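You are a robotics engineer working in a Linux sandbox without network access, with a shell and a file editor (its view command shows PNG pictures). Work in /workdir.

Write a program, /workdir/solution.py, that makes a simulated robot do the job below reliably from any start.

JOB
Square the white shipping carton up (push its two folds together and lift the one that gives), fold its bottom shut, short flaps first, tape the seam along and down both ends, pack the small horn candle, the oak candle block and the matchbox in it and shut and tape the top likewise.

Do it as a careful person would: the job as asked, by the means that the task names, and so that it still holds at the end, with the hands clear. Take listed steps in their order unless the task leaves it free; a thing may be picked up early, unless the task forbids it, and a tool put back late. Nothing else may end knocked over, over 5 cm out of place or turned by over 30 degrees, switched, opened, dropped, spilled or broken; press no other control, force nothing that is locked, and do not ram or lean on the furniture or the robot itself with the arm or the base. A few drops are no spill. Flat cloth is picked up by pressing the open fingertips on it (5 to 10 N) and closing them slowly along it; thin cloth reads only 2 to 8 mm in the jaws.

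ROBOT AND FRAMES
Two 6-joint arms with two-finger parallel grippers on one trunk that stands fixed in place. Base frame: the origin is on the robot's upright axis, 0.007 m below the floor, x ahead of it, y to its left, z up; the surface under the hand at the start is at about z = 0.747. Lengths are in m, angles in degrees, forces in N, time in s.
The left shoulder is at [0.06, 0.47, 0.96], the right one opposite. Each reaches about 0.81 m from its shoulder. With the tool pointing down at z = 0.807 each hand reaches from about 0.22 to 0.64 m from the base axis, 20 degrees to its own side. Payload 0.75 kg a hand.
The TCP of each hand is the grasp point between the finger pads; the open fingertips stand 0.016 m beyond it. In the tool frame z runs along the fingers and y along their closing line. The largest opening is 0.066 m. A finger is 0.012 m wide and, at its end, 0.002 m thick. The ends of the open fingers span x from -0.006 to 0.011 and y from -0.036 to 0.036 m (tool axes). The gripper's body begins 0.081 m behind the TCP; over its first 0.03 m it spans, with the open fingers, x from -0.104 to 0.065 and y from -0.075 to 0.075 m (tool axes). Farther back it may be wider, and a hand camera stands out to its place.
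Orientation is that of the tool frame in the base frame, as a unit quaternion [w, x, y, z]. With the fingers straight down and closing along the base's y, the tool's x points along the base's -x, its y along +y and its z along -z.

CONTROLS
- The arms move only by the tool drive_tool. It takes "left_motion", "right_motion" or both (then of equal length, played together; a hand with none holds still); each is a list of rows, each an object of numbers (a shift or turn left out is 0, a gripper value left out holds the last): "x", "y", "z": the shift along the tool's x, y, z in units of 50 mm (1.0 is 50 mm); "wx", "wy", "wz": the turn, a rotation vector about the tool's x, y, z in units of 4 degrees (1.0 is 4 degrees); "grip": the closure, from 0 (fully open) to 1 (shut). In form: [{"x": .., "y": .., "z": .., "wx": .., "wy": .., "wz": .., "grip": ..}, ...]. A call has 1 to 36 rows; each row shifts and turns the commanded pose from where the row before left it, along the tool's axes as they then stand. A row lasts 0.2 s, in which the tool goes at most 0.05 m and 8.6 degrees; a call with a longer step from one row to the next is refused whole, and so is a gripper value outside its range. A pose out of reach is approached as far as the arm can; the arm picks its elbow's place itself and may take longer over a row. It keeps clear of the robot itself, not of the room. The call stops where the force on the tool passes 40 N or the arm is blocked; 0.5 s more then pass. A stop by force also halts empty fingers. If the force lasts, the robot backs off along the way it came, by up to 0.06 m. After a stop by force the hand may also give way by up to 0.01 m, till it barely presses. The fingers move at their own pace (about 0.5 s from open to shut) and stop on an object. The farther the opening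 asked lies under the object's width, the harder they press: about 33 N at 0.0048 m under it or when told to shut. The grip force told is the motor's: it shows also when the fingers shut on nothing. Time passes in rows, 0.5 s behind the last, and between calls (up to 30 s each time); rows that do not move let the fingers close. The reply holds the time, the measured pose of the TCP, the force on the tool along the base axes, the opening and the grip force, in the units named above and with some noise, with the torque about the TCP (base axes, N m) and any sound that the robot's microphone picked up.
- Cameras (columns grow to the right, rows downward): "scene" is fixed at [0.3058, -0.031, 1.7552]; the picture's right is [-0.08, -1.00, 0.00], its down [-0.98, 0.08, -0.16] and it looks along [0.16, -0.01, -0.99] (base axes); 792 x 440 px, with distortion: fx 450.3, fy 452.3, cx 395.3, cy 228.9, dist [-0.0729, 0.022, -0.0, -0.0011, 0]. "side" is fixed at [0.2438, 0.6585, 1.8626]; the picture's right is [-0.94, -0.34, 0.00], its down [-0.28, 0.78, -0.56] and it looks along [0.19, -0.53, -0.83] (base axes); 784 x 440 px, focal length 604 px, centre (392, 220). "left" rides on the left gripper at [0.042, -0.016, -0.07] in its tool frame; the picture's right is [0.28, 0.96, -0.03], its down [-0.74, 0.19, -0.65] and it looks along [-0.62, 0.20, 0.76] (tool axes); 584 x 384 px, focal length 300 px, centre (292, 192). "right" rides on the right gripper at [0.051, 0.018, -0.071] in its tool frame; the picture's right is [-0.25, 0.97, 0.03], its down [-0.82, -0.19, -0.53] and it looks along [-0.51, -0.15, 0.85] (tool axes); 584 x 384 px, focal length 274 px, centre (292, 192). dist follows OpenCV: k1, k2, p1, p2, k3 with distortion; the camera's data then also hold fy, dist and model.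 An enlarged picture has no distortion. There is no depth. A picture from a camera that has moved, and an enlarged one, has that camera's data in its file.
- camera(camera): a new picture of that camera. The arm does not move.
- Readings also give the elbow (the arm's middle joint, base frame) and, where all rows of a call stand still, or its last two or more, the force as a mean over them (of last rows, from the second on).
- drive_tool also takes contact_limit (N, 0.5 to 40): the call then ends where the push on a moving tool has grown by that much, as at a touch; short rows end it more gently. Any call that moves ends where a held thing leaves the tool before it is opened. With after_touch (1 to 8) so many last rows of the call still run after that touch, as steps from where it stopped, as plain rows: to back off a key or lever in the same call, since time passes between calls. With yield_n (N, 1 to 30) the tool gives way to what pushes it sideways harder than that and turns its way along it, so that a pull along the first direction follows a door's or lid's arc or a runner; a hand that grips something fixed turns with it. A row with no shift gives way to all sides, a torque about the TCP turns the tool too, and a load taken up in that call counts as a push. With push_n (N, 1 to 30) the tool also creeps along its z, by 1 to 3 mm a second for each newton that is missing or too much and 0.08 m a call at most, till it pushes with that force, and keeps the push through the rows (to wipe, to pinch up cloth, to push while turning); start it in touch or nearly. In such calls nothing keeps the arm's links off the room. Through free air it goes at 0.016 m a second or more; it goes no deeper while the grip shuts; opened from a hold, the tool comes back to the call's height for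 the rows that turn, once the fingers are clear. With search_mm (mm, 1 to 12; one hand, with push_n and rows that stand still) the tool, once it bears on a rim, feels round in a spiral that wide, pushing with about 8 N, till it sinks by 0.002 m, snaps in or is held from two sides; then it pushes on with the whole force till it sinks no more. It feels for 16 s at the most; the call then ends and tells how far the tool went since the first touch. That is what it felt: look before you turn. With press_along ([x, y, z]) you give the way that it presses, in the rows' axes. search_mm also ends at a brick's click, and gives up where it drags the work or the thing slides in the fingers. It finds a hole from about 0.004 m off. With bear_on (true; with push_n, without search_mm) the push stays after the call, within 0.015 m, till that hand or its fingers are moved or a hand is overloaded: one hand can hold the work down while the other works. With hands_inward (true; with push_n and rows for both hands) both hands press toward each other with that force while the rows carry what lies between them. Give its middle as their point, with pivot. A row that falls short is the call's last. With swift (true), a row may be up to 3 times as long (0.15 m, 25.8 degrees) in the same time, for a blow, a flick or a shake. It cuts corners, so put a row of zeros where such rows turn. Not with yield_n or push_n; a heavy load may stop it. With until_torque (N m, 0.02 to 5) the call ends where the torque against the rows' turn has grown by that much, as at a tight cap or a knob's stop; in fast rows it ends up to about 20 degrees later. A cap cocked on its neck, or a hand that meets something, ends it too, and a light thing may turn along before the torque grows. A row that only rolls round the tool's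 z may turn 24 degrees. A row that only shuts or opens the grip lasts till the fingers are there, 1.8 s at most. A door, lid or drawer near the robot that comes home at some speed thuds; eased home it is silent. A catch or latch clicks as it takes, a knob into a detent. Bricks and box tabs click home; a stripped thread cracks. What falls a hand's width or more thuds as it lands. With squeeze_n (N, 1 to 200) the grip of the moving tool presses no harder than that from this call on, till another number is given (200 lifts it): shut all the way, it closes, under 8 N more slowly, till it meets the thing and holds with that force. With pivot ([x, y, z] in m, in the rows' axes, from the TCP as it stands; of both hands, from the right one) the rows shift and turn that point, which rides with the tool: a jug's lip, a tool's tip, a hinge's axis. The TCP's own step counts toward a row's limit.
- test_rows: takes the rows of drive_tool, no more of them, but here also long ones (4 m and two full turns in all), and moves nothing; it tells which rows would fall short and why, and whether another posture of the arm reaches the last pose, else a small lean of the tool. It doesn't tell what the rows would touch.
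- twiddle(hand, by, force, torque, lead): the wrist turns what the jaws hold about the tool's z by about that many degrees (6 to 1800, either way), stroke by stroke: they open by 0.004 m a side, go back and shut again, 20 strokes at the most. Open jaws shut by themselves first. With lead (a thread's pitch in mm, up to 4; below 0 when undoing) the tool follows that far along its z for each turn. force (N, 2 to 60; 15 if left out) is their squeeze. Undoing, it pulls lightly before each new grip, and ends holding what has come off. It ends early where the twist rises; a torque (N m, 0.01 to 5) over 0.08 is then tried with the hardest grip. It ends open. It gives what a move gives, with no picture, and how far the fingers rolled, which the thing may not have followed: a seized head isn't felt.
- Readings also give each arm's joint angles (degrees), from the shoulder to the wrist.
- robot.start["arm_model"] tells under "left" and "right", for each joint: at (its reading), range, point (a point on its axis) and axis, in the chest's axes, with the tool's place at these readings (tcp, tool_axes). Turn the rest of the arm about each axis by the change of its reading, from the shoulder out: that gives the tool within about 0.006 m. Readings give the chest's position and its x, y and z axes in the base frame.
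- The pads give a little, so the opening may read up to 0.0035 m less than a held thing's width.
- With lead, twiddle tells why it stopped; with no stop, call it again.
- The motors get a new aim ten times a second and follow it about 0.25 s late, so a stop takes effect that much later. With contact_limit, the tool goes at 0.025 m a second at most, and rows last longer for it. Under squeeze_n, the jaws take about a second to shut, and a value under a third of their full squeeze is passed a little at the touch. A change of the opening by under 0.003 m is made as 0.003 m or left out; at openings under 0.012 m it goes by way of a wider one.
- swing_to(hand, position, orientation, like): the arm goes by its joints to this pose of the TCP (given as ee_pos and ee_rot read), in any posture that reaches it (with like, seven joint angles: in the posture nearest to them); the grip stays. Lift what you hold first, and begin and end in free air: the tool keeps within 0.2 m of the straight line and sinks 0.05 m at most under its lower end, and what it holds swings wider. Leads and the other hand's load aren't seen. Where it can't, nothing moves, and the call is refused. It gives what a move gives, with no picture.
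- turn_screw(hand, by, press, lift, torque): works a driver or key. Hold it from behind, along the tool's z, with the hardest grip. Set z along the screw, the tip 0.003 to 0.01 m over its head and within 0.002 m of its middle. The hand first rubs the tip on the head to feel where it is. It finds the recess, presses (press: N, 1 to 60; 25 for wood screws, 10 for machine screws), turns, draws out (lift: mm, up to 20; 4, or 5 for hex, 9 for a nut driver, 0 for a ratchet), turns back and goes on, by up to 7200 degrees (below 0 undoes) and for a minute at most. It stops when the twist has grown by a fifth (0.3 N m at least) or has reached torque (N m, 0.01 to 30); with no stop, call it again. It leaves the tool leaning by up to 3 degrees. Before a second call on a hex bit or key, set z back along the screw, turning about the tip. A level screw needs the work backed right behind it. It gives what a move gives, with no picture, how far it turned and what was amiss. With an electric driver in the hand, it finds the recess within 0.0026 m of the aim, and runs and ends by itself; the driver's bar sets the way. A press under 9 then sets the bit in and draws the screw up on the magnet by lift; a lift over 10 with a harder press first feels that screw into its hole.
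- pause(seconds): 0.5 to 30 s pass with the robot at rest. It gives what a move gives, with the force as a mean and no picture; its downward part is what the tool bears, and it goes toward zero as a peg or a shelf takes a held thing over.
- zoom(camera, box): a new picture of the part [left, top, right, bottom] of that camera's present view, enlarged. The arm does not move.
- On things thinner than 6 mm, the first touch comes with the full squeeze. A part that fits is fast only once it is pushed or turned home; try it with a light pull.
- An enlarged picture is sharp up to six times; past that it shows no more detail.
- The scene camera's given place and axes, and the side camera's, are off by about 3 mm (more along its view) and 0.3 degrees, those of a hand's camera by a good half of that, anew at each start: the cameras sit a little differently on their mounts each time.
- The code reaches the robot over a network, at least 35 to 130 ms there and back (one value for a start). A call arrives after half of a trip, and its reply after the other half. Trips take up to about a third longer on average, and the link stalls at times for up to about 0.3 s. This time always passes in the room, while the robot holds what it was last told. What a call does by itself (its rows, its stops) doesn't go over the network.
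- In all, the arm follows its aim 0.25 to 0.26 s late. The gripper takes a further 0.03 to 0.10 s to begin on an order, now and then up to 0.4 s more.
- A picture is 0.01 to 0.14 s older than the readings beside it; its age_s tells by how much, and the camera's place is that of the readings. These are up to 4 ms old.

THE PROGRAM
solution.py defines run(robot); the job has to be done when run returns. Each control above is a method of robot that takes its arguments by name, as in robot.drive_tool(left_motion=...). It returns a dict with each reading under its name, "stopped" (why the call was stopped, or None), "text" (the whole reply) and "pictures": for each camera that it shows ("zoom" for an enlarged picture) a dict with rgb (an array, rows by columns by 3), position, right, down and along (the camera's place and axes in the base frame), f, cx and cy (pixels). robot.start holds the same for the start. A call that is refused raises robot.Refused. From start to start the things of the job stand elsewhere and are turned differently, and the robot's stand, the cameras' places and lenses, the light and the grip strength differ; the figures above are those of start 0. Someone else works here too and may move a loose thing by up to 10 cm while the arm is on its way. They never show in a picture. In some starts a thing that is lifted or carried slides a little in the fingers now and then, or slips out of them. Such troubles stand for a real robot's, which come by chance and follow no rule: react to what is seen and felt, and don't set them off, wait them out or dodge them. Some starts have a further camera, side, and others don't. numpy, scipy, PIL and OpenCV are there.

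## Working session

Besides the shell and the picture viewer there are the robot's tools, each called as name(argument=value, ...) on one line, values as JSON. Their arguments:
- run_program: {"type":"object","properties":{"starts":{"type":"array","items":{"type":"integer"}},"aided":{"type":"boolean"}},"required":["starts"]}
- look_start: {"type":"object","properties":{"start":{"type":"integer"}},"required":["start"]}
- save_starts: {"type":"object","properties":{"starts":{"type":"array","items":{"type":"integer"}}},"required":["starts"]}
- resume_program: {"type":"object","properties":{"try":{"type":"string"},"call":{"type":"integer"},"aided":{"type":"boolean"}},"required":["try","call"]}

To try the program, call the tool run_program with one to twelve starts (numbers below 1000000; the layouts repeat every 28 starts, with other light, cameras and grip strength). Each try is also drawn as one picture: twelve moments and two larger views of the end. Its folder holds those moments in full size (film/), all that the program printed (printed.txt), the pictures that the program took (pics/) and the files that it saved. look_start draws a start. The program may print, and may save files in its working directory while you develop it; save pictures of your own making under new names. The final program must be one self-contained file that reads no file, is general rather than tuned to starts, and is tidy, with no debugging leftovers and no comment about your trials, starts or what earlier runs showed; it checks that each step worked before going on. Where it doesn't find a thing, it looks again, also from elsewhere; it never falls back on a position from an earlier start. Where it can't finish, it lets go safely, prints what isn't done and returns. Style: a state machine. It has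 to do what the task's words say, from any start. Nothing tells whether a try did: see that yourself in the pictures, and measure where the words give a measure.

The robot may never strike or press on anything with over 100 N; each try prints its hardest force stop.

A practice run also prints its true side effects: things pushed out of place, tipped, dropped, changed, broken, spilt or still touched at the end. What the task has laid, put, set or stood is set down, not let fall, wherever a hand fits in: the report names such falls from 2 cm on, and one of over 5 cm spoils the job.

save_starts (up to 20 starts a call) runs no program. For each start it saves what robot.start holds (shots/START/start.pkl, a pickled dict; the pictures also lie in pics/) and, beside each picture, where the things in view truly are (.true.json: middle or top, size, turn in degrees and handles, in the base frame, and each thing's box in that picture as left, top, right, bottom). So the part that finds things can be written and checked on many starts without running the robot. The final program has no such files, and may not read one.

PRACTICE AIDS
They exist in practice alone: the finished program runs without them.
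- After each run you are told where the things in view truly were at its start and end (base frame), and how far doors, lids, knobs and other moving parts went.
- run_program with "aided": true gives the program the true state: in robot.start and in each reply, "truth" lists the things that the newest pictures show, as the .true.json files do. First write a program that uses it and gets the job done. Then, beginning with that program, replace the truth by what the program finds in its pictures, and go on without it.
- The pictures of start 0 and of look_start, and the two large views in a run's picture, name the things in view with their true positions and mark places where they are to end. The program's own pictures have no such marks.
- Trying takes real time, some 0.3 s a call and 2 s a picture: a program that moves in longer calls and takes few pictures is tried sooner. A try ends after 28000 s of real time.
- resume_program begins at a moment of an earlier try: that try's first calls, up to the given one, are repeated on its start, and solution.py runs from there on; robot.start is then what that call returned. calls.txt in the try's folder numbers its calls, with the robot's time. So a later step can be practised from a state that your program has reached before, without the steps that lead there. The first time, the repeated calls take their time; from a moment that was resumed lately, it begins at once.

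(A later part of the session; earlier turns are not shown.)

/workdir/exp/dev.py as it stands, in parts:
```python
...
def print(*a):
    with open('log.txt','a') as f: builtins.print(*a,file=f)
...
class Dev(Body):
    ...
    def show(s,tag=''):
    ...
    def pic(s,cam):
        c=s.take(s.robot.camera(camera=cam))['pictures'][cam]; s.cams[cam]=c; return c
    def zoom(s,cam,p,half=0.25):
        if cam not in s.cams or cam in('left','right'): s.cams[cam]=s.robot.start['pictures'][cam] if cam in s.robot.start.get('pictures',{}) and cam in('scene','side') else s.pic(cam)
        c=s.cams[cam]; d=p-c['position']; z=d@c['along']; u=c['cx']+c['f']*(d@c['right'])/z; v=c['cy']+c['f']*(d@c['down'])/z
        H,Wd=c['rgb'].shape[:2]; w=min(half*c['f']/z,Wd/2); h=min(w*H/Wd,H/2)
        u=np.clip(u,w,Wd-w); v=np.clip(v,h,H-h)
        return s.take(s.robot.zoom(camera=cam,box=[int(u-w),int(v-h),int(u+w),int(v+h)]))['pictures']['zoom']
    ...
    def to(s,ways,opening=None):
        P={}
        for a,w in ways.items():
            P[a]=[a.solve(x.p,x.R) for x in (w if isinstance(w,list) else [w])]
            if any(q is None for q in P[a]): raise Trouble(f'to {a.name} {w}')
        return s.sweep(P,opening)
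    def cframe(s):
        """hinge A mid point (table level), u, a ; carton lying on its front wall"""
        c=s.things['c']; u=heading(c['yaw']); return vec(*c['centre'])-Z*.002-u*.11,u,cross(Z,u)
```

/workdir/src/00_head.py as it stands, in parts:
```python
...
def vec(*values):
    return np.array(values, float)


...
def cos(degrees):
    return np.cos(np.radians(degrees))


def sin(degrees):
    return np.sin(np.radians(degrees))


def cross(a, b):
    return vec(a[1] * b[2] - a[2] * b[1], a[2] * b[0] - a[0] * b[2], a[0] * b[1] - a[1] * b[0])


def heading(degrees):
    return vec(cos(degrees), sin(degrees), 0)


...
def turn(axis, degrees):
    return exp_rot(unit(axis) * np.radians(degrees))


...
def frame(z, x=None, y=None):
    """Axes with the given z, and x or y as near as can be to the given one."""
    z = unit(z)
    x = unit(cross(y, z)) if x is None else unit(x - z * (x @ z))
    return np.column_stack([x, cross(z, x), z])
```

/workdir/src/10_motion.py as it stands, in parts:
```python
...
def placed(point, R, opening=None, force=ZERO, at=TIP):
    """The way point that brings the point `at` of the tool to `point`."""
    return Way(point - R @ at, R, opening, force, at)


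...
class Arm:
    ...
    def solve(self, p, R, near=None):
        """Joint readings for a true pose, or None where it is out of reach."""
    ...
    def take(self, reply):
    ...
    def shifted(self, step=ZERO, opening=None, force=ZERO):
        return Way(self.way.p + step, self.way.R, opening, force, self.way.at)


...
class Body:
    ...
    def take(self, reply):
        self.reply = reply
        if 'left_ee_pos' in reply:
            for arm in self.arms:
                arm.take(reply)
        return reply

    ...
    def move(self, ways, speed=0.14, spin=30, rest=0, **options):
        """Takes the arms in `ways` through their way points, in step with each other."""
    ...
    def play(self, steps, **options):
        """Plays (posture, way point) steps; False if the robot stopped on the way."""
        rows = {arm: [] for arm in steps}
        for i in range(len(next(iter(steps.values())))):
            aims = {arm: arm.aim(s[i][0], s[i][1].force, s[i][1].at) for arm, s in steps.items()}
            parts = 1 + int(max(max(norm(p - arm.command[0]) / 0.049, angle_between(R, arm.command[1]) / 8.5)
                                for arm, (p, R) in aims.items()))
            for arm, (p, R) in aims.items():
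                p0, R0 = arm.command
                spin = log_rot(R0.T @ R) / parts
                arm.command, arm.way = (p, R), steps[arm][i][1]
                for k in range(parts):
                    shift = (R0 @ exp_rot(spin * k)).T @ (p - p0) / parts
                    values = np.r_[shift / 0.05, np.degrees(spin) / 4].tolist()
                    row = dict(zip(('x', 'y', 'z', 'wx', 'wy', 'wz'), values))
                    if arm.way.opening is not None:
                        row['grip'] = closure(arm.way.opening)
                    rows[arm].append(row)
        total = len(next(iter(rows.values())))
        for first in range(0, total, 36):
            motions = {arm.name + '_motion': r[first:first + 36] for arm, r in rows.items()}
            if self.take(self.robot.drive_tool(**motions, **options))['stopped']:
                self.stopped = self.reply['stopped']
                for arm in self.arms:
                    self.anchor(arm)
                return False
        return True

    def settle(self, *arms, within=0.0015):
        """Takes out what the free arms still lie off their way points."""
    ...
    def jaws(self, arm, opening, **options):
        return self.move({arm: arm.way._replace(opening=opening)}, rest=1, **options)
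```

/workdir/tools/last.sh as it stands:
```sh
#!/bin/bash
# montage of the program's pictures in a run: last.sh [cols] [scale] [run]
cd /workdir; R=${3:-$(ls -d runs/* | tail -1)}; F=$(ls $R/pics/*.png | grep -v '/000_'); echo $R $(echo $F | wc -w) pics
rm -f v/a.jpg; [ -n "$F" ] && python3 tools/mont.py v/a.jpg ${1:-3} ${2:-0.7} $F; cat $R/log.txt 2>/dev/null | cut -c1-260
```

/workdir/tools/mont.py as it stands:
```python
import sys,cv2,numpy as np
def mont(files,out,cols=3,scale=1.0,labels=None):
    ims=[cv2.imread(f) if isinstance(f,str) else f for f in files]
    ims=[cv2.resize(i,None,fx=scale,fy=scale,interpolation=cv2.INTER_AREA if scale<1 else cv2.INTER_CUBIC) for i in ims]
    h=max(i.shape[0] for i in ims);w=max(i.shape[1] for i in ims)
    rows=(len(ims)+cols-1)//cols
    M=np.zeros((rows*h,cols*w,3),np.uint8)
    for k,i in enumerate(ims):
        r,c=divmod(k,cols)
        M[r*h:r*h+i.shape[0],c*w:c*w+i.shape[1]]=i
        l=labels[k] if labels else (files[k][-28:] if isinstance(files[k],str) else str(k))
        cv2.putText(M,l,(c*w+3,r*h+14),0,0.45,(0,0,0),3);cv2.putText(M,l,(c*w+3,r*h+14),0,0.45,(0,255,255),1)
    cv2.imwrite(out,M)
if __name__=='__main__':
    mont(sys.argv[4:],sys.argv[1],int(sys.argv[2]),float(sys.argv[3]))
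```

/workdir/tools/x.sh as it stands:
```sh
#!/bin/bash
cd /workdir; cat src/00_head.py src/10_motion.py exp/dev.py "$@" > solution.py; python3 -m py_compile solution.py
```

View /workdir/v/a.jpg

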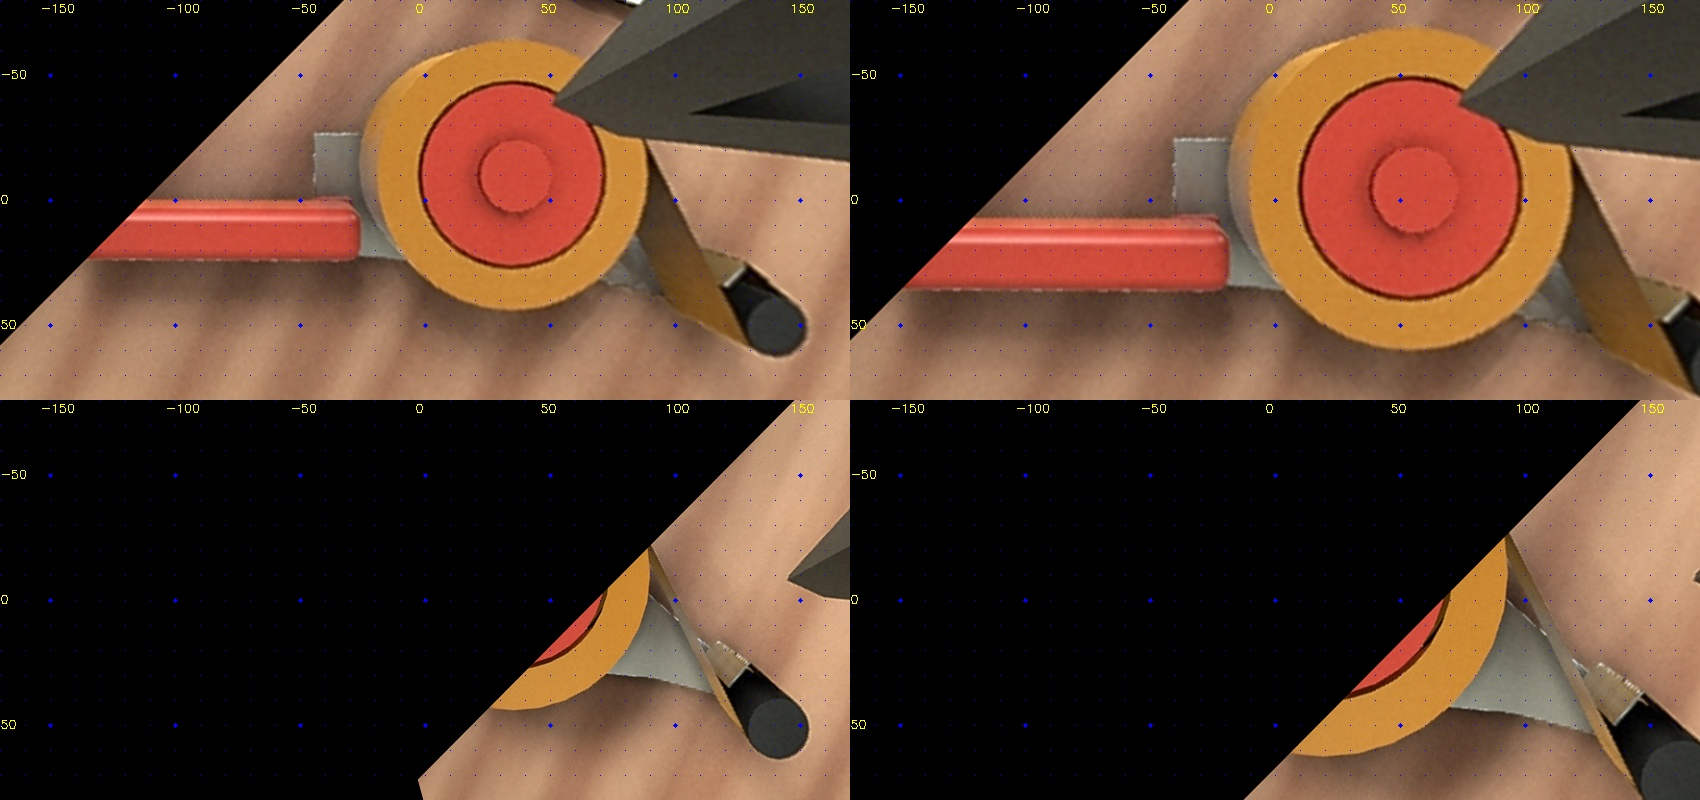

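View /workdir/v/b.jpg

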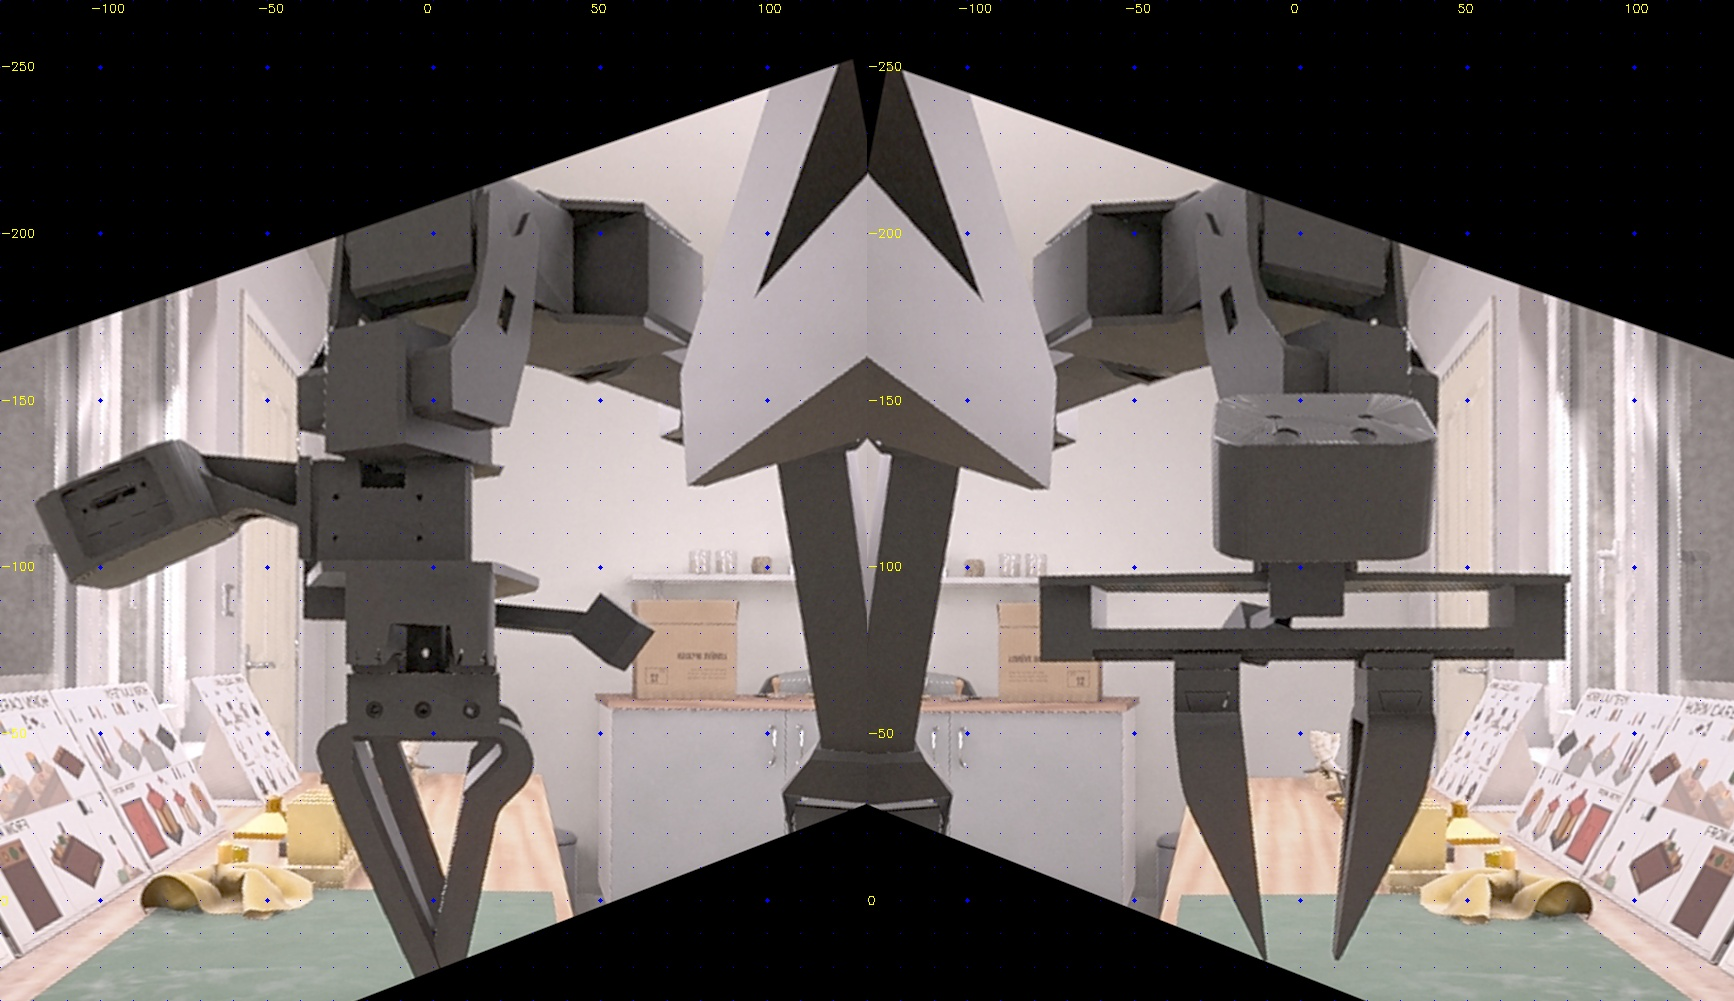

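```bash
cd /workdir
cat exp/e5.py; cat runs/007*/log.txt | cut -c1-220 | head -60; python3 - <<'E'
import json,glob,numpy as np
for s in range(28):
    for f in glob.glob(f'/workdir/shots/{s}/pics/*.true.json'):
        T=[t for t in json.load(open(f))['things'] if 'gun' in t['name']]
        if T:
            g=T[0]; a=np.radians(g['yaw']); e1=np.array([np.cos(a),np.sin(a),0]); e2=np.cross(e1,[0,0,1]); d=np.array(g['handles'][0])-g['centre']
            print(s,g['name'],g['centre'],g['size'],g['yaw'],round(d@e1,3),round(d@e2,3)); break
E
```

```text
def run(robot):
    b=resumed(robot,7)
    C,u,a=cframe(b); Lf=C-u*.11; H=C+u*.11+Z*.0035
    pl,RL=b.pose('left'); pr,RR=b.pose('right')
    arc=lambda t: H+.15*(u*cs(t)+Z*sn(t))
    off=RR.T@(pr-arc(6.8))
    for th,F in[(12,12),(20,8),(35,5),(50,4),(70,3),(90,3)]:
        R=rot(a,min(th-7,25))@RR
        r=b.go(left=loaded('left',pl,RL,u*F),right=loaded('right',arc(th)+R@off+Z*.003,R,-u*F),v=.05)
        print(th,(b.pose('left')[0]-pl)*1e3,(b.pose('right')[0]-arc(th)-R@off)*1e3,b.last['left_ft_force'],b.last['right_ft_force']); b.carton()
    b.zoom('scene',C+u*.07+Z*.05,.3)
    b.go(right=(arc(60)+R@off,R),v=.05); b.carton('rel 60')
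    b.take(robot.pause(seconds=3)); b.carton('3s')
    b.zoom('scene',C+u*.07+Z*.05,.3)
[down] t=5.4 stop=None
   l p=[0.4186 0.0409 0.7783] err=[-2.7 -1.  10.8] rerr=[-0.8  0.5 -0.5] F=[-14.8, 16.1, 18.1] w=0.0542 g=4.2
   r p=[ 0.404  -0.3776  0.7738] err=[5.  5.  4.8] rerr=[ 0.6 -0.6  0. ] F=[1.4, 1.4, 3.1] w=0.0528 g=0.1
6 0 [ 6.8055 -0.5221 11.2521] [1.0214 7.7355 2.8   ] [-5.6, 14.1, 10.3] [-2.9, -5.5, 4.7]
  <> c=[0.415, -0.095, 0.75] yaw=-93.0 tilt=0 bbf=0 btf=0 bw=178 fbf=0 ftf=0 lbf=0 ltf=0 lw=2 rtf=-0 
10 0.006 [ 5.0055 -2.1221 11.4521] [-1.0786  6.3355  3.1   ] [-3.0, 14.2, 8.1] [-4.3, -8.9, -1.8]
  <> c=[0.415, -0.096, 0.75] yaw=-93.0 tilt=0 bbf=0 btf=0 bw=178 fbf=0 ftf=0 lbf=0 ltf=0 lw=2 rtf=-0 
14 0.012 [ 4.8055 -3.3221 11.9521] [-0.4786  6.3355  6.6   ] [-1.9, 17.1, 9.8] [1.4, -11.7, -7.7]
  <> c=[0.415, -0.097, 0.751] yaw=-93.0 tilt=1 bbf=0 btf=0 bw=178 fbf=0 ftf=0 lbf=0 ltf=0 lw=2 rtf=-0 
20 0.016 [ 4.5055 -3.4221 12.1521] [ 0.0214  6.5355 10.3   ] [-7.6, 29.8, 10.1] [-0.7, -18.6, -6.6]
  <> c=[0.415, -0.097, 0.753] yaw=-93.0 tilt=1 bbf=0 btf=0 bw=178 fbf=0 ftf=0 lbf=0 ltf=0 lw=2 rtf=-0 
26 0.02 [ 4.5055 -3.5221 12.2521] [ 2.0214  6.8355 15.6   ] [-0.3, 32.1, 10.4] [4.8, -25.0, -5.2]
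  <> c=[0.416, -0.097, 0.754] yaw=-93.0 tilt=2 bbf=0 btf=0 bw=178 fbf=0 ftf=0 lbf=0 ltf=0 lw=2 rtf=-0 
STOPPED stopped in row 1 (left hand): the arm was blocked (hand on something outside); the commanded pose is now the measured one
30 0.025 [ 5.1055 -3.4221 11.9521] [ 1.5214  6.2355 15.4   ] [-1.8, 2.1, 0.9] [-0.9, 0.0, -0.1]
  <> c=[0.415, -0.097, 0.754] yaw=-93.0 tilt=2 bbf=0 btf=0 bw=178 fbf=0 ftf=0 lbf=0 ltf=0 lw=2 rtf=-0 
[down] t=17.7 stop=None
   l p=[0.4258 0.0372 0.7758] err=[ 2.7 -2.2  7.7] rerr=[-0.5 -0.7  0.5] F=[2.6, -1.2, 3.6] w=0.0528 g=0.0
   r p=[ 0.4024 -0.3837  0.7736] err=[1.5 1.6 3.8] rerr=[ 0.1 -0.8  0.2] F=[0.4, 1.7, 4.1] w=0.0528 g=0.1
   stops so far: 1
6 0 [ 1.6382 -2.6902  8.0174] [-3.438   4.319   1.4012] [-9.3, 15.8, 7.3] [-8.1, -6.6, 3.1]
  <> c=[0.416, -0.097, 0.75] yaw=-93.0 tilt=0 bbf=0 btf=0 bw=178 fbf=0 ftf=0 lbf=0 ltf=0 lw=2 rbf=-0 rtf=-0 rw=2 
10 0.006 [ 1.7382 -3.0902  8.2174] [-4.438   4.619   2.6012] [-1.1, 12.0, 5.9] [-3.9, -9.4, -3.5]
  <> c=[0.415, -0.097, 0.751] yaw=-93.0 tilt=0 bbf=0 btf=0 bw=178 fbf=0 ftf=0 lbf=0 ltf=0 lw=2 rbf=-0 rtf=-0 rw=2 
14 0.012 [ 1.9382 -3.3902  8.1174] [-4.038   4.819   7.0012] [-4.1, 20.0, 8.6] [0.8, -12.2, -7.1]
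  <> c=[0.416, -0.097, 0.751] yaw=-93.0 tilt=0 bbf=0 btf=0 bw=177 fbf=0 ftf=0 lbf=0 ltf=0 lw=3 rbf=-0 rtf=-0 rw=3 
20 0.016 [ 2.2382 -4.3902  8.6174] [-3.438   5.019  12.5012] [-4.4, 26.1, 7.1] [0.1, -19.2, -6.4]
  <> c=[0.416, -0.098, 0.75] yaw=-93.0 tilt=0 bbf=0 btf=0 bw=173 fbf=0 ftf=0 lbf=0 ltf=0 lw=7 rbf=-0 rtf=-0 rw=7 
1 red tape gun [0.484, -0.416, 0.769] [0.307, 0.125, 0.058] -16.0 -0.094 0.018
3 red tape gun [0.557, -0.511, 0.775] [0.307, 0.125, 0.058] -22.0 -0.094 0.016
4 red tape gun [0.424, -0.555, 0.774] [0.307, 0.125, 0.058] -23.0 -0.094 0.017
5 red tape gun [0.42, -0.58, 0.767] [0.307, 0.125, 0.058] -36.0 -0.094 0.017
6 red tape gun [0.413, -0.546, 0.775] [0.307, 0.125, 0.058] 55.0 -0.094 0.018
7 red tape gun [0.42, -0.44, 0.768] [0.307, 0.125, 0.058] -21.0 -0.093 0.017
9 red tape gun [0.433, -0.446, 0.761] [0.307, 0.125, 0.058] -27.0 -0.093 0.018
10 red tape gun [0.496, -0.499, 0.771] [0.307, 0.125, 0.058] 17.0 -0.093 0.017
11 red tape gun [0.524, -0.424, 0.767] [0.307, 0.125, 0.058] 7.0 -0.094 0.018
12 red tape gun [0.415, -0.524, 0.764] [0.307, 0.125, 0.058] 44.0 -0.094 0.016
13 red tape gun [0.475, -0.538, 0.773] [0.307, 0.125, 0.058] 59.0 -0.093 0.016
15 red tape gun [0.486, -0.542, 0.765] [0.307, 0.125, 0.058] 44.0 -0.093 0.017
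17 red tape gun [0.465, -0.411, 0.768] [0.307, 0.125, 0.058] -7.0 -0.094 0.017
18 red tape gun [0.467, -0.401, 0.763] [0.307, 0.125, 0.058] 52.0 -0.093 0.017
20 red tape gun [0.37, -0.43, 0.759] [0.307, 0.125, 0.058] -37.0 -0.094 0.017
24 red tape gun [0.574, -0.507, 0.778] [0.307, 0.125, 0.058] 46.0 -0.094 0.017
27 red tape gun [0.366, -0.597, 0.774] [0.307, 0.125, 0.058] 32.0 -0.094 0.018
```

```bash
cd /workdir && cat > exp/f2.py <<'E'
def run(robot):
    b=Dev(robot,16); L,Rr=b.arms; b.show('start')
    O,u,a=b.cframe()
    RL=frame(-Z*cos(27)+u*sin(27),x=-u); RR=frame(-Z*cos(10)-u*sin(10),x=u)
    E=vec(-.003,0,.016)
    C=O+u*.37
    b.to({L:placed(O-u*.01+Z*.08,RL,at=E),Rr:placed(C+u*.01+Z*.08,RR,at=E)},.053)
    b.move({L:placed(O-u*.008+Z*.008,RL,at=E),Rr:placed(C+u*.008+Z*.008,RR,at=E)}); b.settle(L,Rr); b.show('down'); b.pic('scene')
    B=O+u*.22+Z*.004
    def st(F,h,v=.03):
        b.move({L:placed(O+Z*.002,RL,force=u*F,at=E),Rr:placed(C+u*.001+Z*(.002+h),RR,force=-u*F,at=E)},speed=v); b.show(f'{F} {h}')
    for F,h in[(0,0),(6,0),(12,.004),(14,.008),(16,.012),(16,.016),(16,.02)]:
        st(F,h)
    for th,F in[(14,10),(20,8),(35,5),(50,4),(70,3)]:
        b.move({L:placed(O+Z*.002,RL,force=u*F,at=E),Rr:placed(B+.15*(u*cos(th)+Z*sin(th))-Z*.007+u*.002,turn(a,min(th-7,15))@RR,force=-u*F,at=E)},speed=.06); b.show(f'th {th}')
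    b.zoom('scene',O+u*.18,.3)
    for th in(55,40,25,15):
        b.move({Rr:placed(B+.15*(u*cos(th)+Z*sin(th))-Z*.007+u*.002,turn(a,15)@RR,at=E)},speed=.06); b.show(f'th {th}')
    b.move({L:[L.shifted(-u*.01),L.shifted(Z*.15-u*.01)],Rr:[Rr.shifted(u*.01),Rr.shifted(Z*.12+u*.01)]}); b.show('free')
    b.zoom('scene',O+u*.18,.3); b.show('free')
E
tools/x.sh exp/f2.py
```

```text
(no output)
```

run_program(starts=[72], aided=true)

```text
start 72: the program ran to its end; ended at 28 s after 26 calls; force stops 0; side effects: none; picture: runs/012_start72/film.png
truly, at the start (base frame, m): white shipping carton middle [0.413, -0.042, 0.749], turned -86.0 degrees; small horn candle middle [0.347, 0.204, 0.761], turned 101.0 degrees; white shipping carton inside top [0.369, -0.044, 0.826], turned -86.0 degrees; oak candle block middle [0.468, 0.191, 0.767], turned 91.0 degrees; matchbox middle [0.601, 0.223, 0.758], turned -92.0 degrees; white shipping carton left bottom flap middle [0.326, -0.012, 0.756], turned to 0.0 degrees (shut 90.0, open 0.0); white shipping carton front bottom flap middle [0.325, -0.047, 0.749], turned to 0.0 degrees (shut 90.0, open 0.0); folded blue t-shirt middle [0.407, 0.388, 0.779], turned -87.0 degrees; white shipping carton back bottom flap middle [0.334, -0.197, 0.759], turned to 0.0 degrees (shut 90.0, open 0.0); white shipping carton left wall middle [0.411, -0.007, 0.756], turned to 2.0 degrees (shut 90.0, open 0.0); folded blue t-shirt middle [0.417, 0.392, 0.758], turned -90.0 degrees; white shipping carton back wall middle [0.423, -0.191, 0.759], turned to 178.0 degrees (shut 90.0, open 0.0); white shipping carton left top flap middle [0.496, -0.001, 0.756], turned to 0.0 degrees (shut 90.0, open 0.0); white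 shipping carton front top flap middle [0.502, -0.036, 0.749], turned to 0.0 degrees (shut 90.0, open 0.0); white shipping carton back top flap middle [0.512, -0.185, 0.759], turned to 0.0 degrees (shut 90.0, open 0.0)
truly, at the end (base frame, m): white shipping carton middle [0.411, -0.042, 0.749], turned -86.0 degrees; small horn candle middle [0.347, 0.204, 0.761], turned 101.0 degrees; white shipping carton inside top [0.366, -0.045, 0.826], turned -86.0 degrees; oak candle block middle [0.468, 0.191, 0.767], turned 91.0 degrees; matchbox middle [0.601, 0.223, 0.758], turned -92.0 degrees; white shipping carton left wall middle [0.408, 0.0, 0.782], turned to 22.9 degrees (shut 90.0, open 0.0); white shipping carton right wall middle [0.424, -0.221, 0.779], turned to 22.9 degrees (shut 90.0, open 0.0); red tape gun middle [0.469, -0.413, 0.777], turned 24.0 degrees; white shipping carton left bottom flap middle [0.323, -0.006, 0.782], turned to 0.0 degrees (shut 90.0, open 0.0); white shipping carton left top flap middle [0.493, 0.006, 0.782], turned to 0.0 degrees (shut 90.0, open 0.0); white shipping carton back wall middle [0.421, -0.18, 0.812], turned to 157.1 degrees (shut 90.0, open 0.0); white shipping carton right top flap middle [0.508, -0.215, 0.779], turned to -0.0 degrees (shut 90.0, open 0.0); white shipping carton right bottom flap middle [0.339, -0.227, 0.779], turned to -0.0 degrees (shut 90.0, open 0.0); white shipping carton back top flap middle [0.509, -0.173, 0.812], turned to 0.0 degrees (shut 90.0, open 0.0); white shipping carton back bottom flap middle [0.332, -0.186, 0.812], turned to 0.0 degrees (shut 90.0, open 0.0); white shipping carton front bottom flap middle [0.322, -0.048, 0.749], turned to 0.0 degrees (shut 90.0, open 0.0)
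truly, parts that move: white shipping carton left bottom flap turns from 90 (shut) to 0 (open) degrees: 0 at the start, 0 to 0 on the way, 0 at the end; white shipping carton front bottom flap turns from 90 (shut) to 0 (open) degrees: 0 at the start, 0 to 0 on the way, 0 at the end; white shipping carton back bottom flap turns from 90 (shut) to 0 (open) degrees: 0 at the start, 0 to 0 on the way, 0 at the end; white shipping carton left wall turns from 90 (shut) to 0 (open) degrees: 2 at the start, 2 to 70.6 on the way, 22.9 at the end; white shipping carton back wall turns from 90 (shut) to 0 (open) degrees: 178 at the start, 109.4 to 178 on the way, 157.1 at the end; white shipping carton left top flap turns from 90 (shut) to 0 (open) degrees: 0 at the start, 0 to 0 on the way, 0 at the end; white shipping carton front top flap turns from 90 (shut) to 0 (open) degrees: 0 at the start, 0 to 0.6 on the way, 0.6 at the end; white shipping carton back top flap turns from 90 (shut) to 0 (open) degrees: 0 at the start, 0 to 0 on the way, 0 at the end
```

```bash
cd /workdir && tools/last.sh 3 0.8; tail -3 $(ls -d runs/*|tail -1)/calls.txt
```

```text
runs/012_start72 3 pics
[start] t=1.6 L e=[0 0 0] r=0.1 F=[ 2 -2  0] w=66 R e=[0 0 0] r=0.1 F=[-2 -1 -2] w=66 | c=[0.413, -0.042, 0.749] -86 0 lw=2 
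[down] t=8.1 L e=[ 0 -1  0] r=0.3 F=[ 1 -1  3] w=53 R e=[1 1 0] r=0.4 F=[0 0 3] w=53 | c=[0.413, -0.042, 0.749] -86 0 lw=2 
[0 0] t=9.1 L e=[0 8 5] r=1.2 F=[-17  21  20] w=52 R e=[ 1 -1  1] r=0.1 F=[-8 -4  5] w=53 | c=[0.413, -0.042, 0.749] -86 0 lw=2 
[6 0] t=10.1 L e=[2 5 5] r=1.3 F=[-10  19  14] w=52 R e=[1 4 2] r=0.4 F=[-8 -7  6] w=53 | c=[0.413, -0.038, 0.749] -86 0 lw=2 
[12 0.004] t=11.1 L e=[3 4 5] r=0.9 F=[-5 19 11] w=53 R e=[1 5 0] r=0.3 F=[  2 -10  -7] w=53 | c=[0.413, -0.039, 0.75] -86 0 lw=2 
[14 0.008] t=11.8 L e=[3 3 5] r=0.7 F=[-8 22 10] w=53 R e=[2 5 0] r=0.6 F=[  6 -10  -7] w=53 | c=[0.413, -0.038, 0.752] -86 1 lw=2 
[16 0.012] t=12.6 L e=[2 3 5] r=0.6 F=[-8 23  8] w=53 R e=[2 5 1] r=0.6 F=[  1 -14  -6] w=53 | c=[0.412, -0.039, 0.751] -86 0 lw=6 
[16 0.016] t=13.4 L e=[2 3 5] r=0.6 F=[-7 23  8] w=53 R e=[2 6 1] r=0.8 F=[  7 -12  -5] w=53 | c=[0.412, -0.039, 0.751] -86 0 lw=8 
[16 0.02] t=14.2 L e=[2 3 5] r=0.6 F=[-7 24  8] w=53 R e=[2 7 2] r=0.9 F=[  6 -12  -6] w=53 | c=[0.412, -0.039, 0.75] -86 0 lw=10 
[th 14] t=15.1 L e=[2 3 5] r=0.5 F=[-5 16 10] w=53 R e=[ 1  4 -1] r=0.3 F=[ 9 -5 -6] w=53 | c=[0.412, -0.039, 0.752] -86 0 lw=11 
[th 20] t=16.1 L e=[2 2 5] r=0.5 F=[-6 16 10] w=53 R e=[ 1  1 -1] r=0.1 F=[10 -4 -4] w=53 | c=[0.412, -0.039, 0.756] -86 3 lw=11 
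[th 35] t=17.5 L e=[2 2 5] r=0.4 F=[-3 11 12] w=53 R e=[  4 -11  -3] r=0.7 F=[  0 -10  -5] w=53 | c=[0.412, -0.038, 0.766] -86 8 lw=11 
[th 50] t=18.9 L e=[3 2 5] r=0.6 F=[-2 11 14] w=53 R e=[ 1 -1  2] r=0.3 F=[ 0 -4 -5] w=53 | c=[0.412, -0.041, 0.752] -86 1 lw=48 
[th 70] t=20.5 L e=[2 2 5] r=0.6 F=[-3  8 12] w=53 R e=[1 2 3] r=0.6 F=[-2 -4 -2] w=53 | c=[0.413, -0.042, 0.752] -86 0 lw=71 
[th 55] t=22.0 L e=[2 2 5] r=0.6 F=[-4 10 12] w=53 R e=[ 1 -4  1] r=0.3 F=[4 2 0] w=53 | c=[0.412, -0.041, 0.754] -86 1 lw=51 
[th 40] t=23.3 L e=[3 2 5] r=0.9 F=[-3  8 13] w=52 R e=[-2 -1  0] r=0.3 F=[0 1 4] w=53 | c=[0.411, -0.042, 0.749] -86 0 lw=39 
[th 25] t=24.7 L e=[3 2 5] r=0.9 F=[-4  9 11] w=52 R e=[-1 -1  2] r=0.2 F=[2 0 4] w=53 | c=[0.411, -0.042, 0.749] -86 0 lw=23 
[th 15] t=25.9 L e=[3 2 5] r=0.9 F=[-5 10 12] w=52 R e=[0 0 2] r=0.2 F=[1 0 3] w=53 | c=[0.411, -0.042, 0.749] -86 0 lw=23 
[free] t=27.8 L e=[-2  2 -9] r=1.4 F=[ 0  1 -6] w=53 R e=[ 1 -1 -2] r=0.3 F=[ 0 -1 -6] w=53 | c=[0.411, -0.042, 0.749] -86 0 lw=23 
[free] t=27.8 L e=[-2  2 -9] r=1.4 F=[ 0  1 -6] w=53 R e=[ 1 -1 -2] r=0.3 F=[ 0 -1 -6] w=53 | c=[0.411, -0.042, 0.749] -86 0 lw=23 
24 25.9 s drive_tool
25 27.8 s drive_tool
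26 27.9 s zoom
```

```bash
cd /workdir
cat > exp/f3.py <<'E'
def run(robot):
    b=Dev(robot,resume='012'); L,Rr=b.arms; L.bias*=0; Rr.bias*=0; b.show('start')
    O,u,a=b.cframe(); th=23
    H=O+u*.18-a*.0505+Z*(.006+.15*sin(th))
    b.move({L:L.shifted(Z*.08+Y*.1)})
    T=35; R=frame(a*cos(T)-Z*sin(T),x=-u); d=-R[:,2]
    M=vec(.004,0,0)
    for x in(u,-u): print(np.degrees(Rr.solve(H+d*.05,frame(-d,x=x))))
    b.to({Rr:placed(H+d*.15,R,at=M)},.066); b.show('pre')
    b.move({Rr:[placed(H+d*.11-Z*.02,R,at=M),placed(H+d*.07-Z*.02,R,at=M),placed(H+d*.04,R,at=M)]},speed=.08); b.show('in')
    b.jaws(Rr,0); b.show('shut'); b.zoom('side',H,.3)
    P=H+d*.04
    for T,dz,dx in[(35,.03,0),(50,.08,0.03),(70,.14,.06),(90,.16,.08)]:
        R=frame(a*cos(T)-Z*sin(T),x=-u)
        b.move({Rr:placed(P+Z*dz+a*dx,R,at=M)},speed=.08); b.zoom('side',H+Z*.05,.3); b.show(f'T{T}')
    b.pic('scene'); b.show('hang')
E
tools/x.sh exp/f3.py
```

```text
(no output)
```

resume_program(try="012_start72", call=26, aided=true)

```text
start 72: the program crashed; ended at 40 s after 9 calls; force stops 0; side effects: none; picture: runs/013_start72/film.png
truly, at the start (base frame, m): white shipping carton middle [0.413, -0.042, 0.749], turned -86.0 degrees; small horn candle middle [0.347, 0.204, 0.761], turned 101.0 degrees; white shipping carton inside top [0.369, -0.044, 0.826], turned -86.0 degrees; oak candle block middle [0.468, 0.191, 0.767], turned 91.0 degrees; matchbox middle [0.601, 0.223, 0.758], turned -92.0 degrees; white shipping carton left bottom flap middle [0.326, -0.012, 0.756], turned to 0.0 degrees (shut 90.0, open 0.0); white shipping carton front bottom flap middle [0.325, -0.047, 0.749], turned to 0.0 degrees (shut 90.0, open 0.0); folded blue t-shirt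 middle [0.407, 0.388, 0.779], turned -87.0 degrees; white shipping carton back bottom flap middle [0.334, -0.197, 0.759], turned to 0.0 degrees (shut 90.0, open 0.0); white shipping carton left wall middle [0.411, -0.007, 0.756], turned to 2.0 degrees (shut 90.0, open 0.0); folded blue t-shirt middle [0.417, 0.392, 0.758], turned -90.0 degrees; white shipping carton back wall middle [0.423, -0.191, 0.759], turned to 178.0 degrees (shut 90.0, open 0.0); white shipping carton left top flap middle [0.496, -0.001, 0.756], turned to 0.0 degrees (shut 90.0, open 0.0); white shipping carton front top flap middle [0.502, -0.036, 0.749], turned to 0.0 degrees (shut 90.0, open 0.0); white shipping carton back top flap middle [0.512, -0.185, 0.759], turned to 0.0 degrees (shut 90.0, open 0.0)
truly, at the end (base frame, m): white shipping carton middle [0.411, -0.042, 0.749], turned -86.0 degrees; small horn candle middle [0.347, 0.204, 0.761], turned 101.0 degrees; white shipping carton inside top [0.366, -0.045, 0.826], turned -86.0 degrees; oak candle block middle [0.468, 0.191, 0.767], turned 91.0 degrees; matchbox middle [0.601, 0.223, 0.758], turned -92.0 degrees; white shipping carton back bottom flap middle [0.332, -0.186, 0.812], turned to 0.0 degrees (shut 90.0, open 0.0); white shipping carton right bottom flap middle [0.339, -0.227, 0.779], turned to -0.0 degrees (shut 90.0, open 0.0); white shipping carton front bottom flap middle [0.322, -0.048, 0.749], turned to 0.0 degrees (shut 90.0, open 0.0); white shipping carton left bottom flap middle [0.323, -0.006, 0.782], turned to 0.0 degrees (shut 90.0, open 0.0); white shipping carton back wall middle [0.421, -0.18, 0.812], turned to 157.1 degrees (shut 90.0, open 0.0); white shipping carton left wall middle [0.408,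 0.0, 0.782], turned to 22.9 degrees (shut 90.0, open 0.0); white shipping carton back top flap middle [0.509, -0.173, 0.812], turned to 0.0 degrees (shut 90.0, open 0.0); white shipping carton left top flap middle [0.493, 0.006, 0.782], turned to 0.0 degrees (shut 90.0, open 0.0); white shipping carton front top flap middle [0.5, -0.036, 0.75], turned to 0.6 degrees (shut 90.0, open 0.0); folded blue t-shirt middle [0.407, 0.388, 0.779], turned -87.0 degrees; folded blue t-shirt middle [0.417, 0.392, 0.758], turned -90.0 degrees
truly, parts that move: white shipping carton left bottom flap turns from 90 (shut) to 0 (open) degrees: 0 at the start, 0 to 0 on the way, 0 at the end; white shipping carton front bottom flap turns from 90 (shut) to 0 (open) degrees: 0 at the start, 0 to 0 on the way, 0 at the end; white shipping carton back bottom flap turns from 90 (shut) to 0 (open) degrees: 0 at the start, 0 to 0 on the way, 0 at the end; white shipping carton left wall turns from 90 (shut) to 0 (open) degrees: 2 at the start, 2 to 70.6 on the way, 22.9 at the end; white shipping carton back wall turns from 90 (shut) to 0 (open) degrees: 178 at the start, 109.4 to 178 on the way, 157.1 at the end; white shipping carton left top flap turns from 90 (shut) to 0 (open) degrees: 0 at the start, 0 to 0 on the way, 0 at the end; white shipping carton front top flap turns from 90 (shut) to 0 (open) degrees: 0 at the start, 0 to 0.6 on the way, 0.6 at the end; white shipping carton back top flap turns from 90 (shut) to 0 (open) degrees: 0 at the start, 0 to 0 on the way, 0 at the end
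Traceback (most recent call last):
  File "solution.py", line 414, in run
    b.move({Rr:placed(P+Z*dz+a*dx,R,at=M)},speed=.08); b.zoom('side',H+Z*.05,.3); b.show(f'T{T}')
    ~~~~~~^^^^^^^^^^^^^^^^^^^^^^^^^^^^^^^^^^^^^^^^^^^
  File "solution.py", line 272, in move
    raise Trouble('the %s hand cannot reach %s' % (arm.name, np.round(way.p, 3)))
<run_path>.Trouble: the right hand cannot reach [ 0.363 -0.12   0.915]
```

```bash
cd /workdir && tools/last.sh 3 0.7; tail -3 $(ls -d runs/*|tail -1)/calls.txt
```

```text
runs/013_start72 5 pics
[start] t=27.9 L e=[-2  2 -9] r=1.5 F=[-1  1 -5] w=53 R e=[ 1 -1 -2] r=0.2 F=[ 1 -1 -5] w=53 | c=[0.411, -0.042, 0.749] -86 0 lw=23 
[ 74.1687  27.1474 119.0036 -84.9405  51.3792  47.7314]
[  74.1687   27.1474  119.0036  -84.9405   51.3792 -132.2686]
[pre] t=36.1 L e=[-1  0  2] r=0.5 F=[ 4 -2 -1] w=53 R e=[ 0 -2 -1] r=0.4 F=[0 1 2] w=66 | c=[0.411, -0.042, 0.749] -86 0 lw=23 
  ! 37.7 right hand out of reach, approached as far as the arm can: row 5 (row 5: the arm would meet the robot's body; short by 0.012 m and 0.0 degrees)
[in] t=37.7 L e=[-1  0  2] r=0.5 F=[ 4 -2 -2] w=53 R e=[-56  -6  20] r=0.3 F=[-2 -6  4] w=66 | c=[0.411, -0.042, 0.749] -86 0 lw=23 
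[shut] t=39.1 L e=[-1  0  2] r=0.5 F=[ 4 -3 -1] w=53 R e=[-56  -5  20] r=0.3 F=[-1 -5  2] w=0 | c=[0.411, -0.042, 0.749] -86 0 lw=23 
[T35] t=40.2 L e=[-1  0  2] r=0.5 F=[ 4 -3 -1] w=53 R e=[-56  -5  21] r=0.5 F=[ 0 -1 -7] w=0 | c=[0.411, -0.042, 0.749] -86 0 lw=23 
33 39.2 s zoom
34 40.2 s drive_tool
35 40.3 s zoom
```

View /workdir/v/a.jpg

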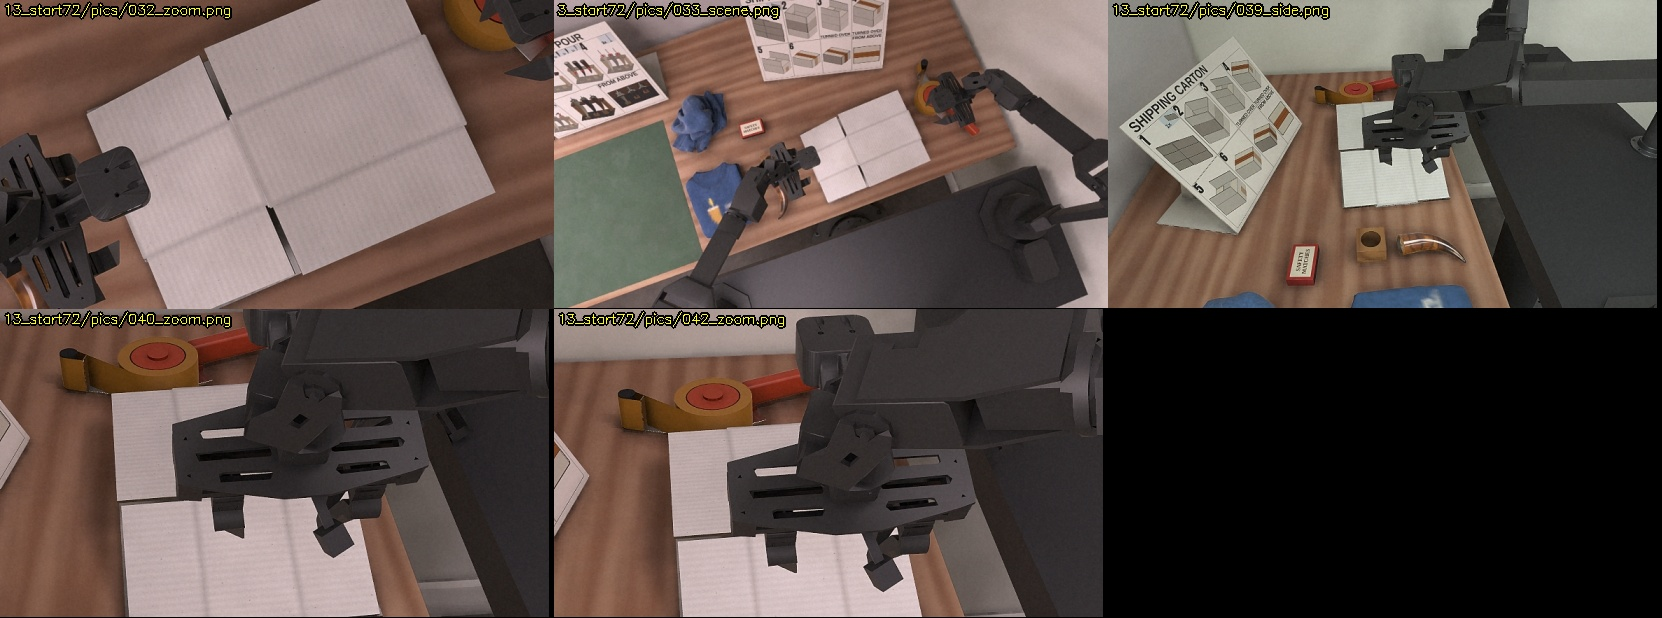

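```bash
cd /workdir && python3 - <<'E'
p='src/10_motion.py'; s=open(p).read()
s=s.replace("""            if self.take(self.robot.drive_tool(**motions, **options))['stopped']:
                self.stopped = self.reply['stopped']
""","""            reply = self.take(self.robot.drive_tool(**motions, **options))
            if reply['stopped'] or 'out of reach' in reply['text']:
                self.stopped = reply['stopped'] or 'out of reach'
""")
open(p,'w').write(s)
E
cat >> exp/dev.py <<'E'
def run(robot):
    import traceback
    try: main(robot)
    except Exception: print(traceback.format_exc()[-900:])
E
cat > exp/f3.py <<'E'
def main(robot):
    b=Dev(robot,resume='012'); L,Rr=b.arms; L.bias*=0; Rr.bias*=0; b.show('start')
    O,u,a=b.cframe(); th=23
    H=O+u*.18-a*.0505+Z*(.006+.15*sin(th))
    T=45; R=frame(a*cos(T)-Z*sin(T),x=u); d=-R[:,2]
    M=vec(.004,0,0)
    low=vec(.004,.033*np.sign(-R[2,1]),.016)
    b.to({L:L.shifted(Z*.08+Y*.1),Rr:placed(H-a*.09+Z*.06,R,at=low)},.066); b.show('pre')
    b.move({Rr:[placed(H-a*.1-Z*.02,R,at=low),placed(H-a*.062-Z*.025,R,at=low),placed(H+d*.04,R,at=M)]},speed=.08); b.show('in')
    b.jaws(Rr,0); b.show('shut'); b.zoom('side',H,.3)
    P=H+d*.04
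    for T,dz,dx in[(45,.03,0),(55,.08,0.03),(70,.14,.05),(90,.16,.06)]:
        R=frame(a*cos(T)-Z*sin(T),x=u)
        b.move({Rr:placed(P+Z*dz+a*dx,R,at=M)},speed=.08); b.zoom('side',H+Z*.05,.3); b.show(f'T{T}')
    b.pic('scene'); b.show('hang')
E
tools/x.sh exp/f3.py
```

```text
(no output)
```

resume_program(try="012_start72", call=26, aided=true)

```text
start 72: the program ran to its end; ended at 42 s after 17 calls; force stops 0; side effects: none; picture: runs/014_start72/film.png
truly, at the start (base frame, m): white shipping carton middle [0.413, -0.042, 0.749], turned -86.0 degrees; small horn candle middle [0.347, 0.204, 0.761], turned 101.0 degrees; white shipping carton inside top [0.369, -0.044, 0.826], turned -86.0 degrees; oak candle block middle [0.468, 0.191, 0.767], turned 91.0 degrees; matchbox middle [0.601, 0.223, 0.758], turned -92.0 degrees; white shipping carton left bottom flap middle [0.326, -0.012, 0.756], turned to 0.0 degrees (shut 90.0, open 0.0); white shipping carton front bottom flap middle [0.325, -0.047, 0.749], turned to 0.0 degrees (shut 90.0, open 0.0); folded blue t-shirt middle [0.407, 0.388, 0.779], turned -87.0 degrees; white shipping carton back bottom flap middle [0.334, -0.197, 0.759], turned to 0.0 degrees (shut 90.0, open 0.0); white shipping carton left wall middle [0.411, -0.007, 0.756], turned to 2.0 degrees (shut 90.0, open 0.0); folded blue t-shirt middle [0.417, 0.392, 0.758], turned -90.0 degrees; white shipping carton back wall middle [0.423, -0.191, 0.759], turned to 178.0 degrees (shut 90.0, open 0.0); white shipping carton left top flap middle [0.496, -0.001, 0.756], turned to 0.0 degrees (shut 90.0, open 0.0); white shipping carton front top flap middle [0.502, -0.036, 0.749], turned to 0.0 degrees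 (shut 90.0, open 0.0); white shipping carton back top flap middle [0.512, -0.185, 0.759], turned to 0.0 degrees (shut 90.0, open 0.0)
truly, at the end (base frame, m): white shipping carton middle [0.411, -0.042, 0.749], turned -86.0 degrees; small horn candle middle [0.347, 0.204, 0.761], turned 101.0 degrees; white shipping carton inside top [0.366, -0.045, 0.826], turned -86.0 degrees; oak candle block middle [0.468, 0.191, 0.767], turned 91.0 degrees; matchbox middle [0.601, 0.223, 0.758], turned -92.0 degrees; white shipping carton back wall middle [0.421, -0.18, 0.812], turned to 157.1 degrees (shut 90.0, open 0.0); white shipping carton back bottom flap middle [0.332, -0.186, 0.812], turned to 0.0 degrees (shut 90.0, open 0.0); white shipping carton back top flap middle [0.509, -0.173, 0.812], turned to 0.0 degrees (shut 90.0, open 0.0); white shipping carton left wall middle [0.408, 0.0, 0.782], turned to 22.9 degrees (shut 90.0, open 0.0); white shipping carton left bottom flap middle [0.323, -0.006, 0.782], turned to 0.0 degrees (shut 90.0, open 0.0); white shipping carton right bottom flap middle [0.339, -0.227, 0.779], turned to -0.0 degrees (shut 90.0, open 0.0); white shipping carton left top flap middle [0.493, 0.006, 0.782], turned to 0.0 degrees (shut 90.0, open 0.0); white shipping carton front bottom flap middle [0.322, -0.048, 0.749], turned to 0.0 degrees (shut 90.0, open 0.0); white shipping carton right top flap middle [0.508, -0.215, 0.779], turned to -0.0 degrees (shut 90.0, open 0.0); white shipping carton front top flap middle [0.5, -0.036, 0.75], turned to 0.6 degrees (shut 90.0, open 0.0); folded blue t-shirt middle [0.407, 0.388, 0.779], turned -87.0 degrees
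truly, parts that move: white shipping carton left bottom flap turns from 90 (shut) to 0 (open) degrees: 0 at the start, 0 to 0 on the way, 0 at the end; white shipping carton front bottom flap turns from 90 (shut) to 0 (open) degrees: 0 at the start, 0 to 0 on the way, 0 at the end; white shipping carton back bottom flap turns from 90 (shut) to 0 (open) degrees: 0 at the start, 0 to 0 on the way, 0 at the end; white shipping carton left wall turns from 90 (shut) to 0 (open) degrees: 2 at the start, 2 to 22.9 on the way, 22.9 at the end; white shipping carton back wall turns from 90 (shut) to 0 (open) degrees: 178 at the start, 157.1 to 178 on the way, 157.1 at the end; white shipping carton left top flap turns from 90 (shut) to 0 (open) degrees: 0 at the start, 0 to 0 on the way, 0 at the end; white shipping carton front top flap turns from 90 (shut) to 0 (open) degrees: 0 at the start, 0 to 0.6 on the way, 0.6 at the end; white shipping carton back top flap turns from 90 (shut) to 0 (open) degrees: 0 at the start, 0 to 0 on the way, 0 at the end
```

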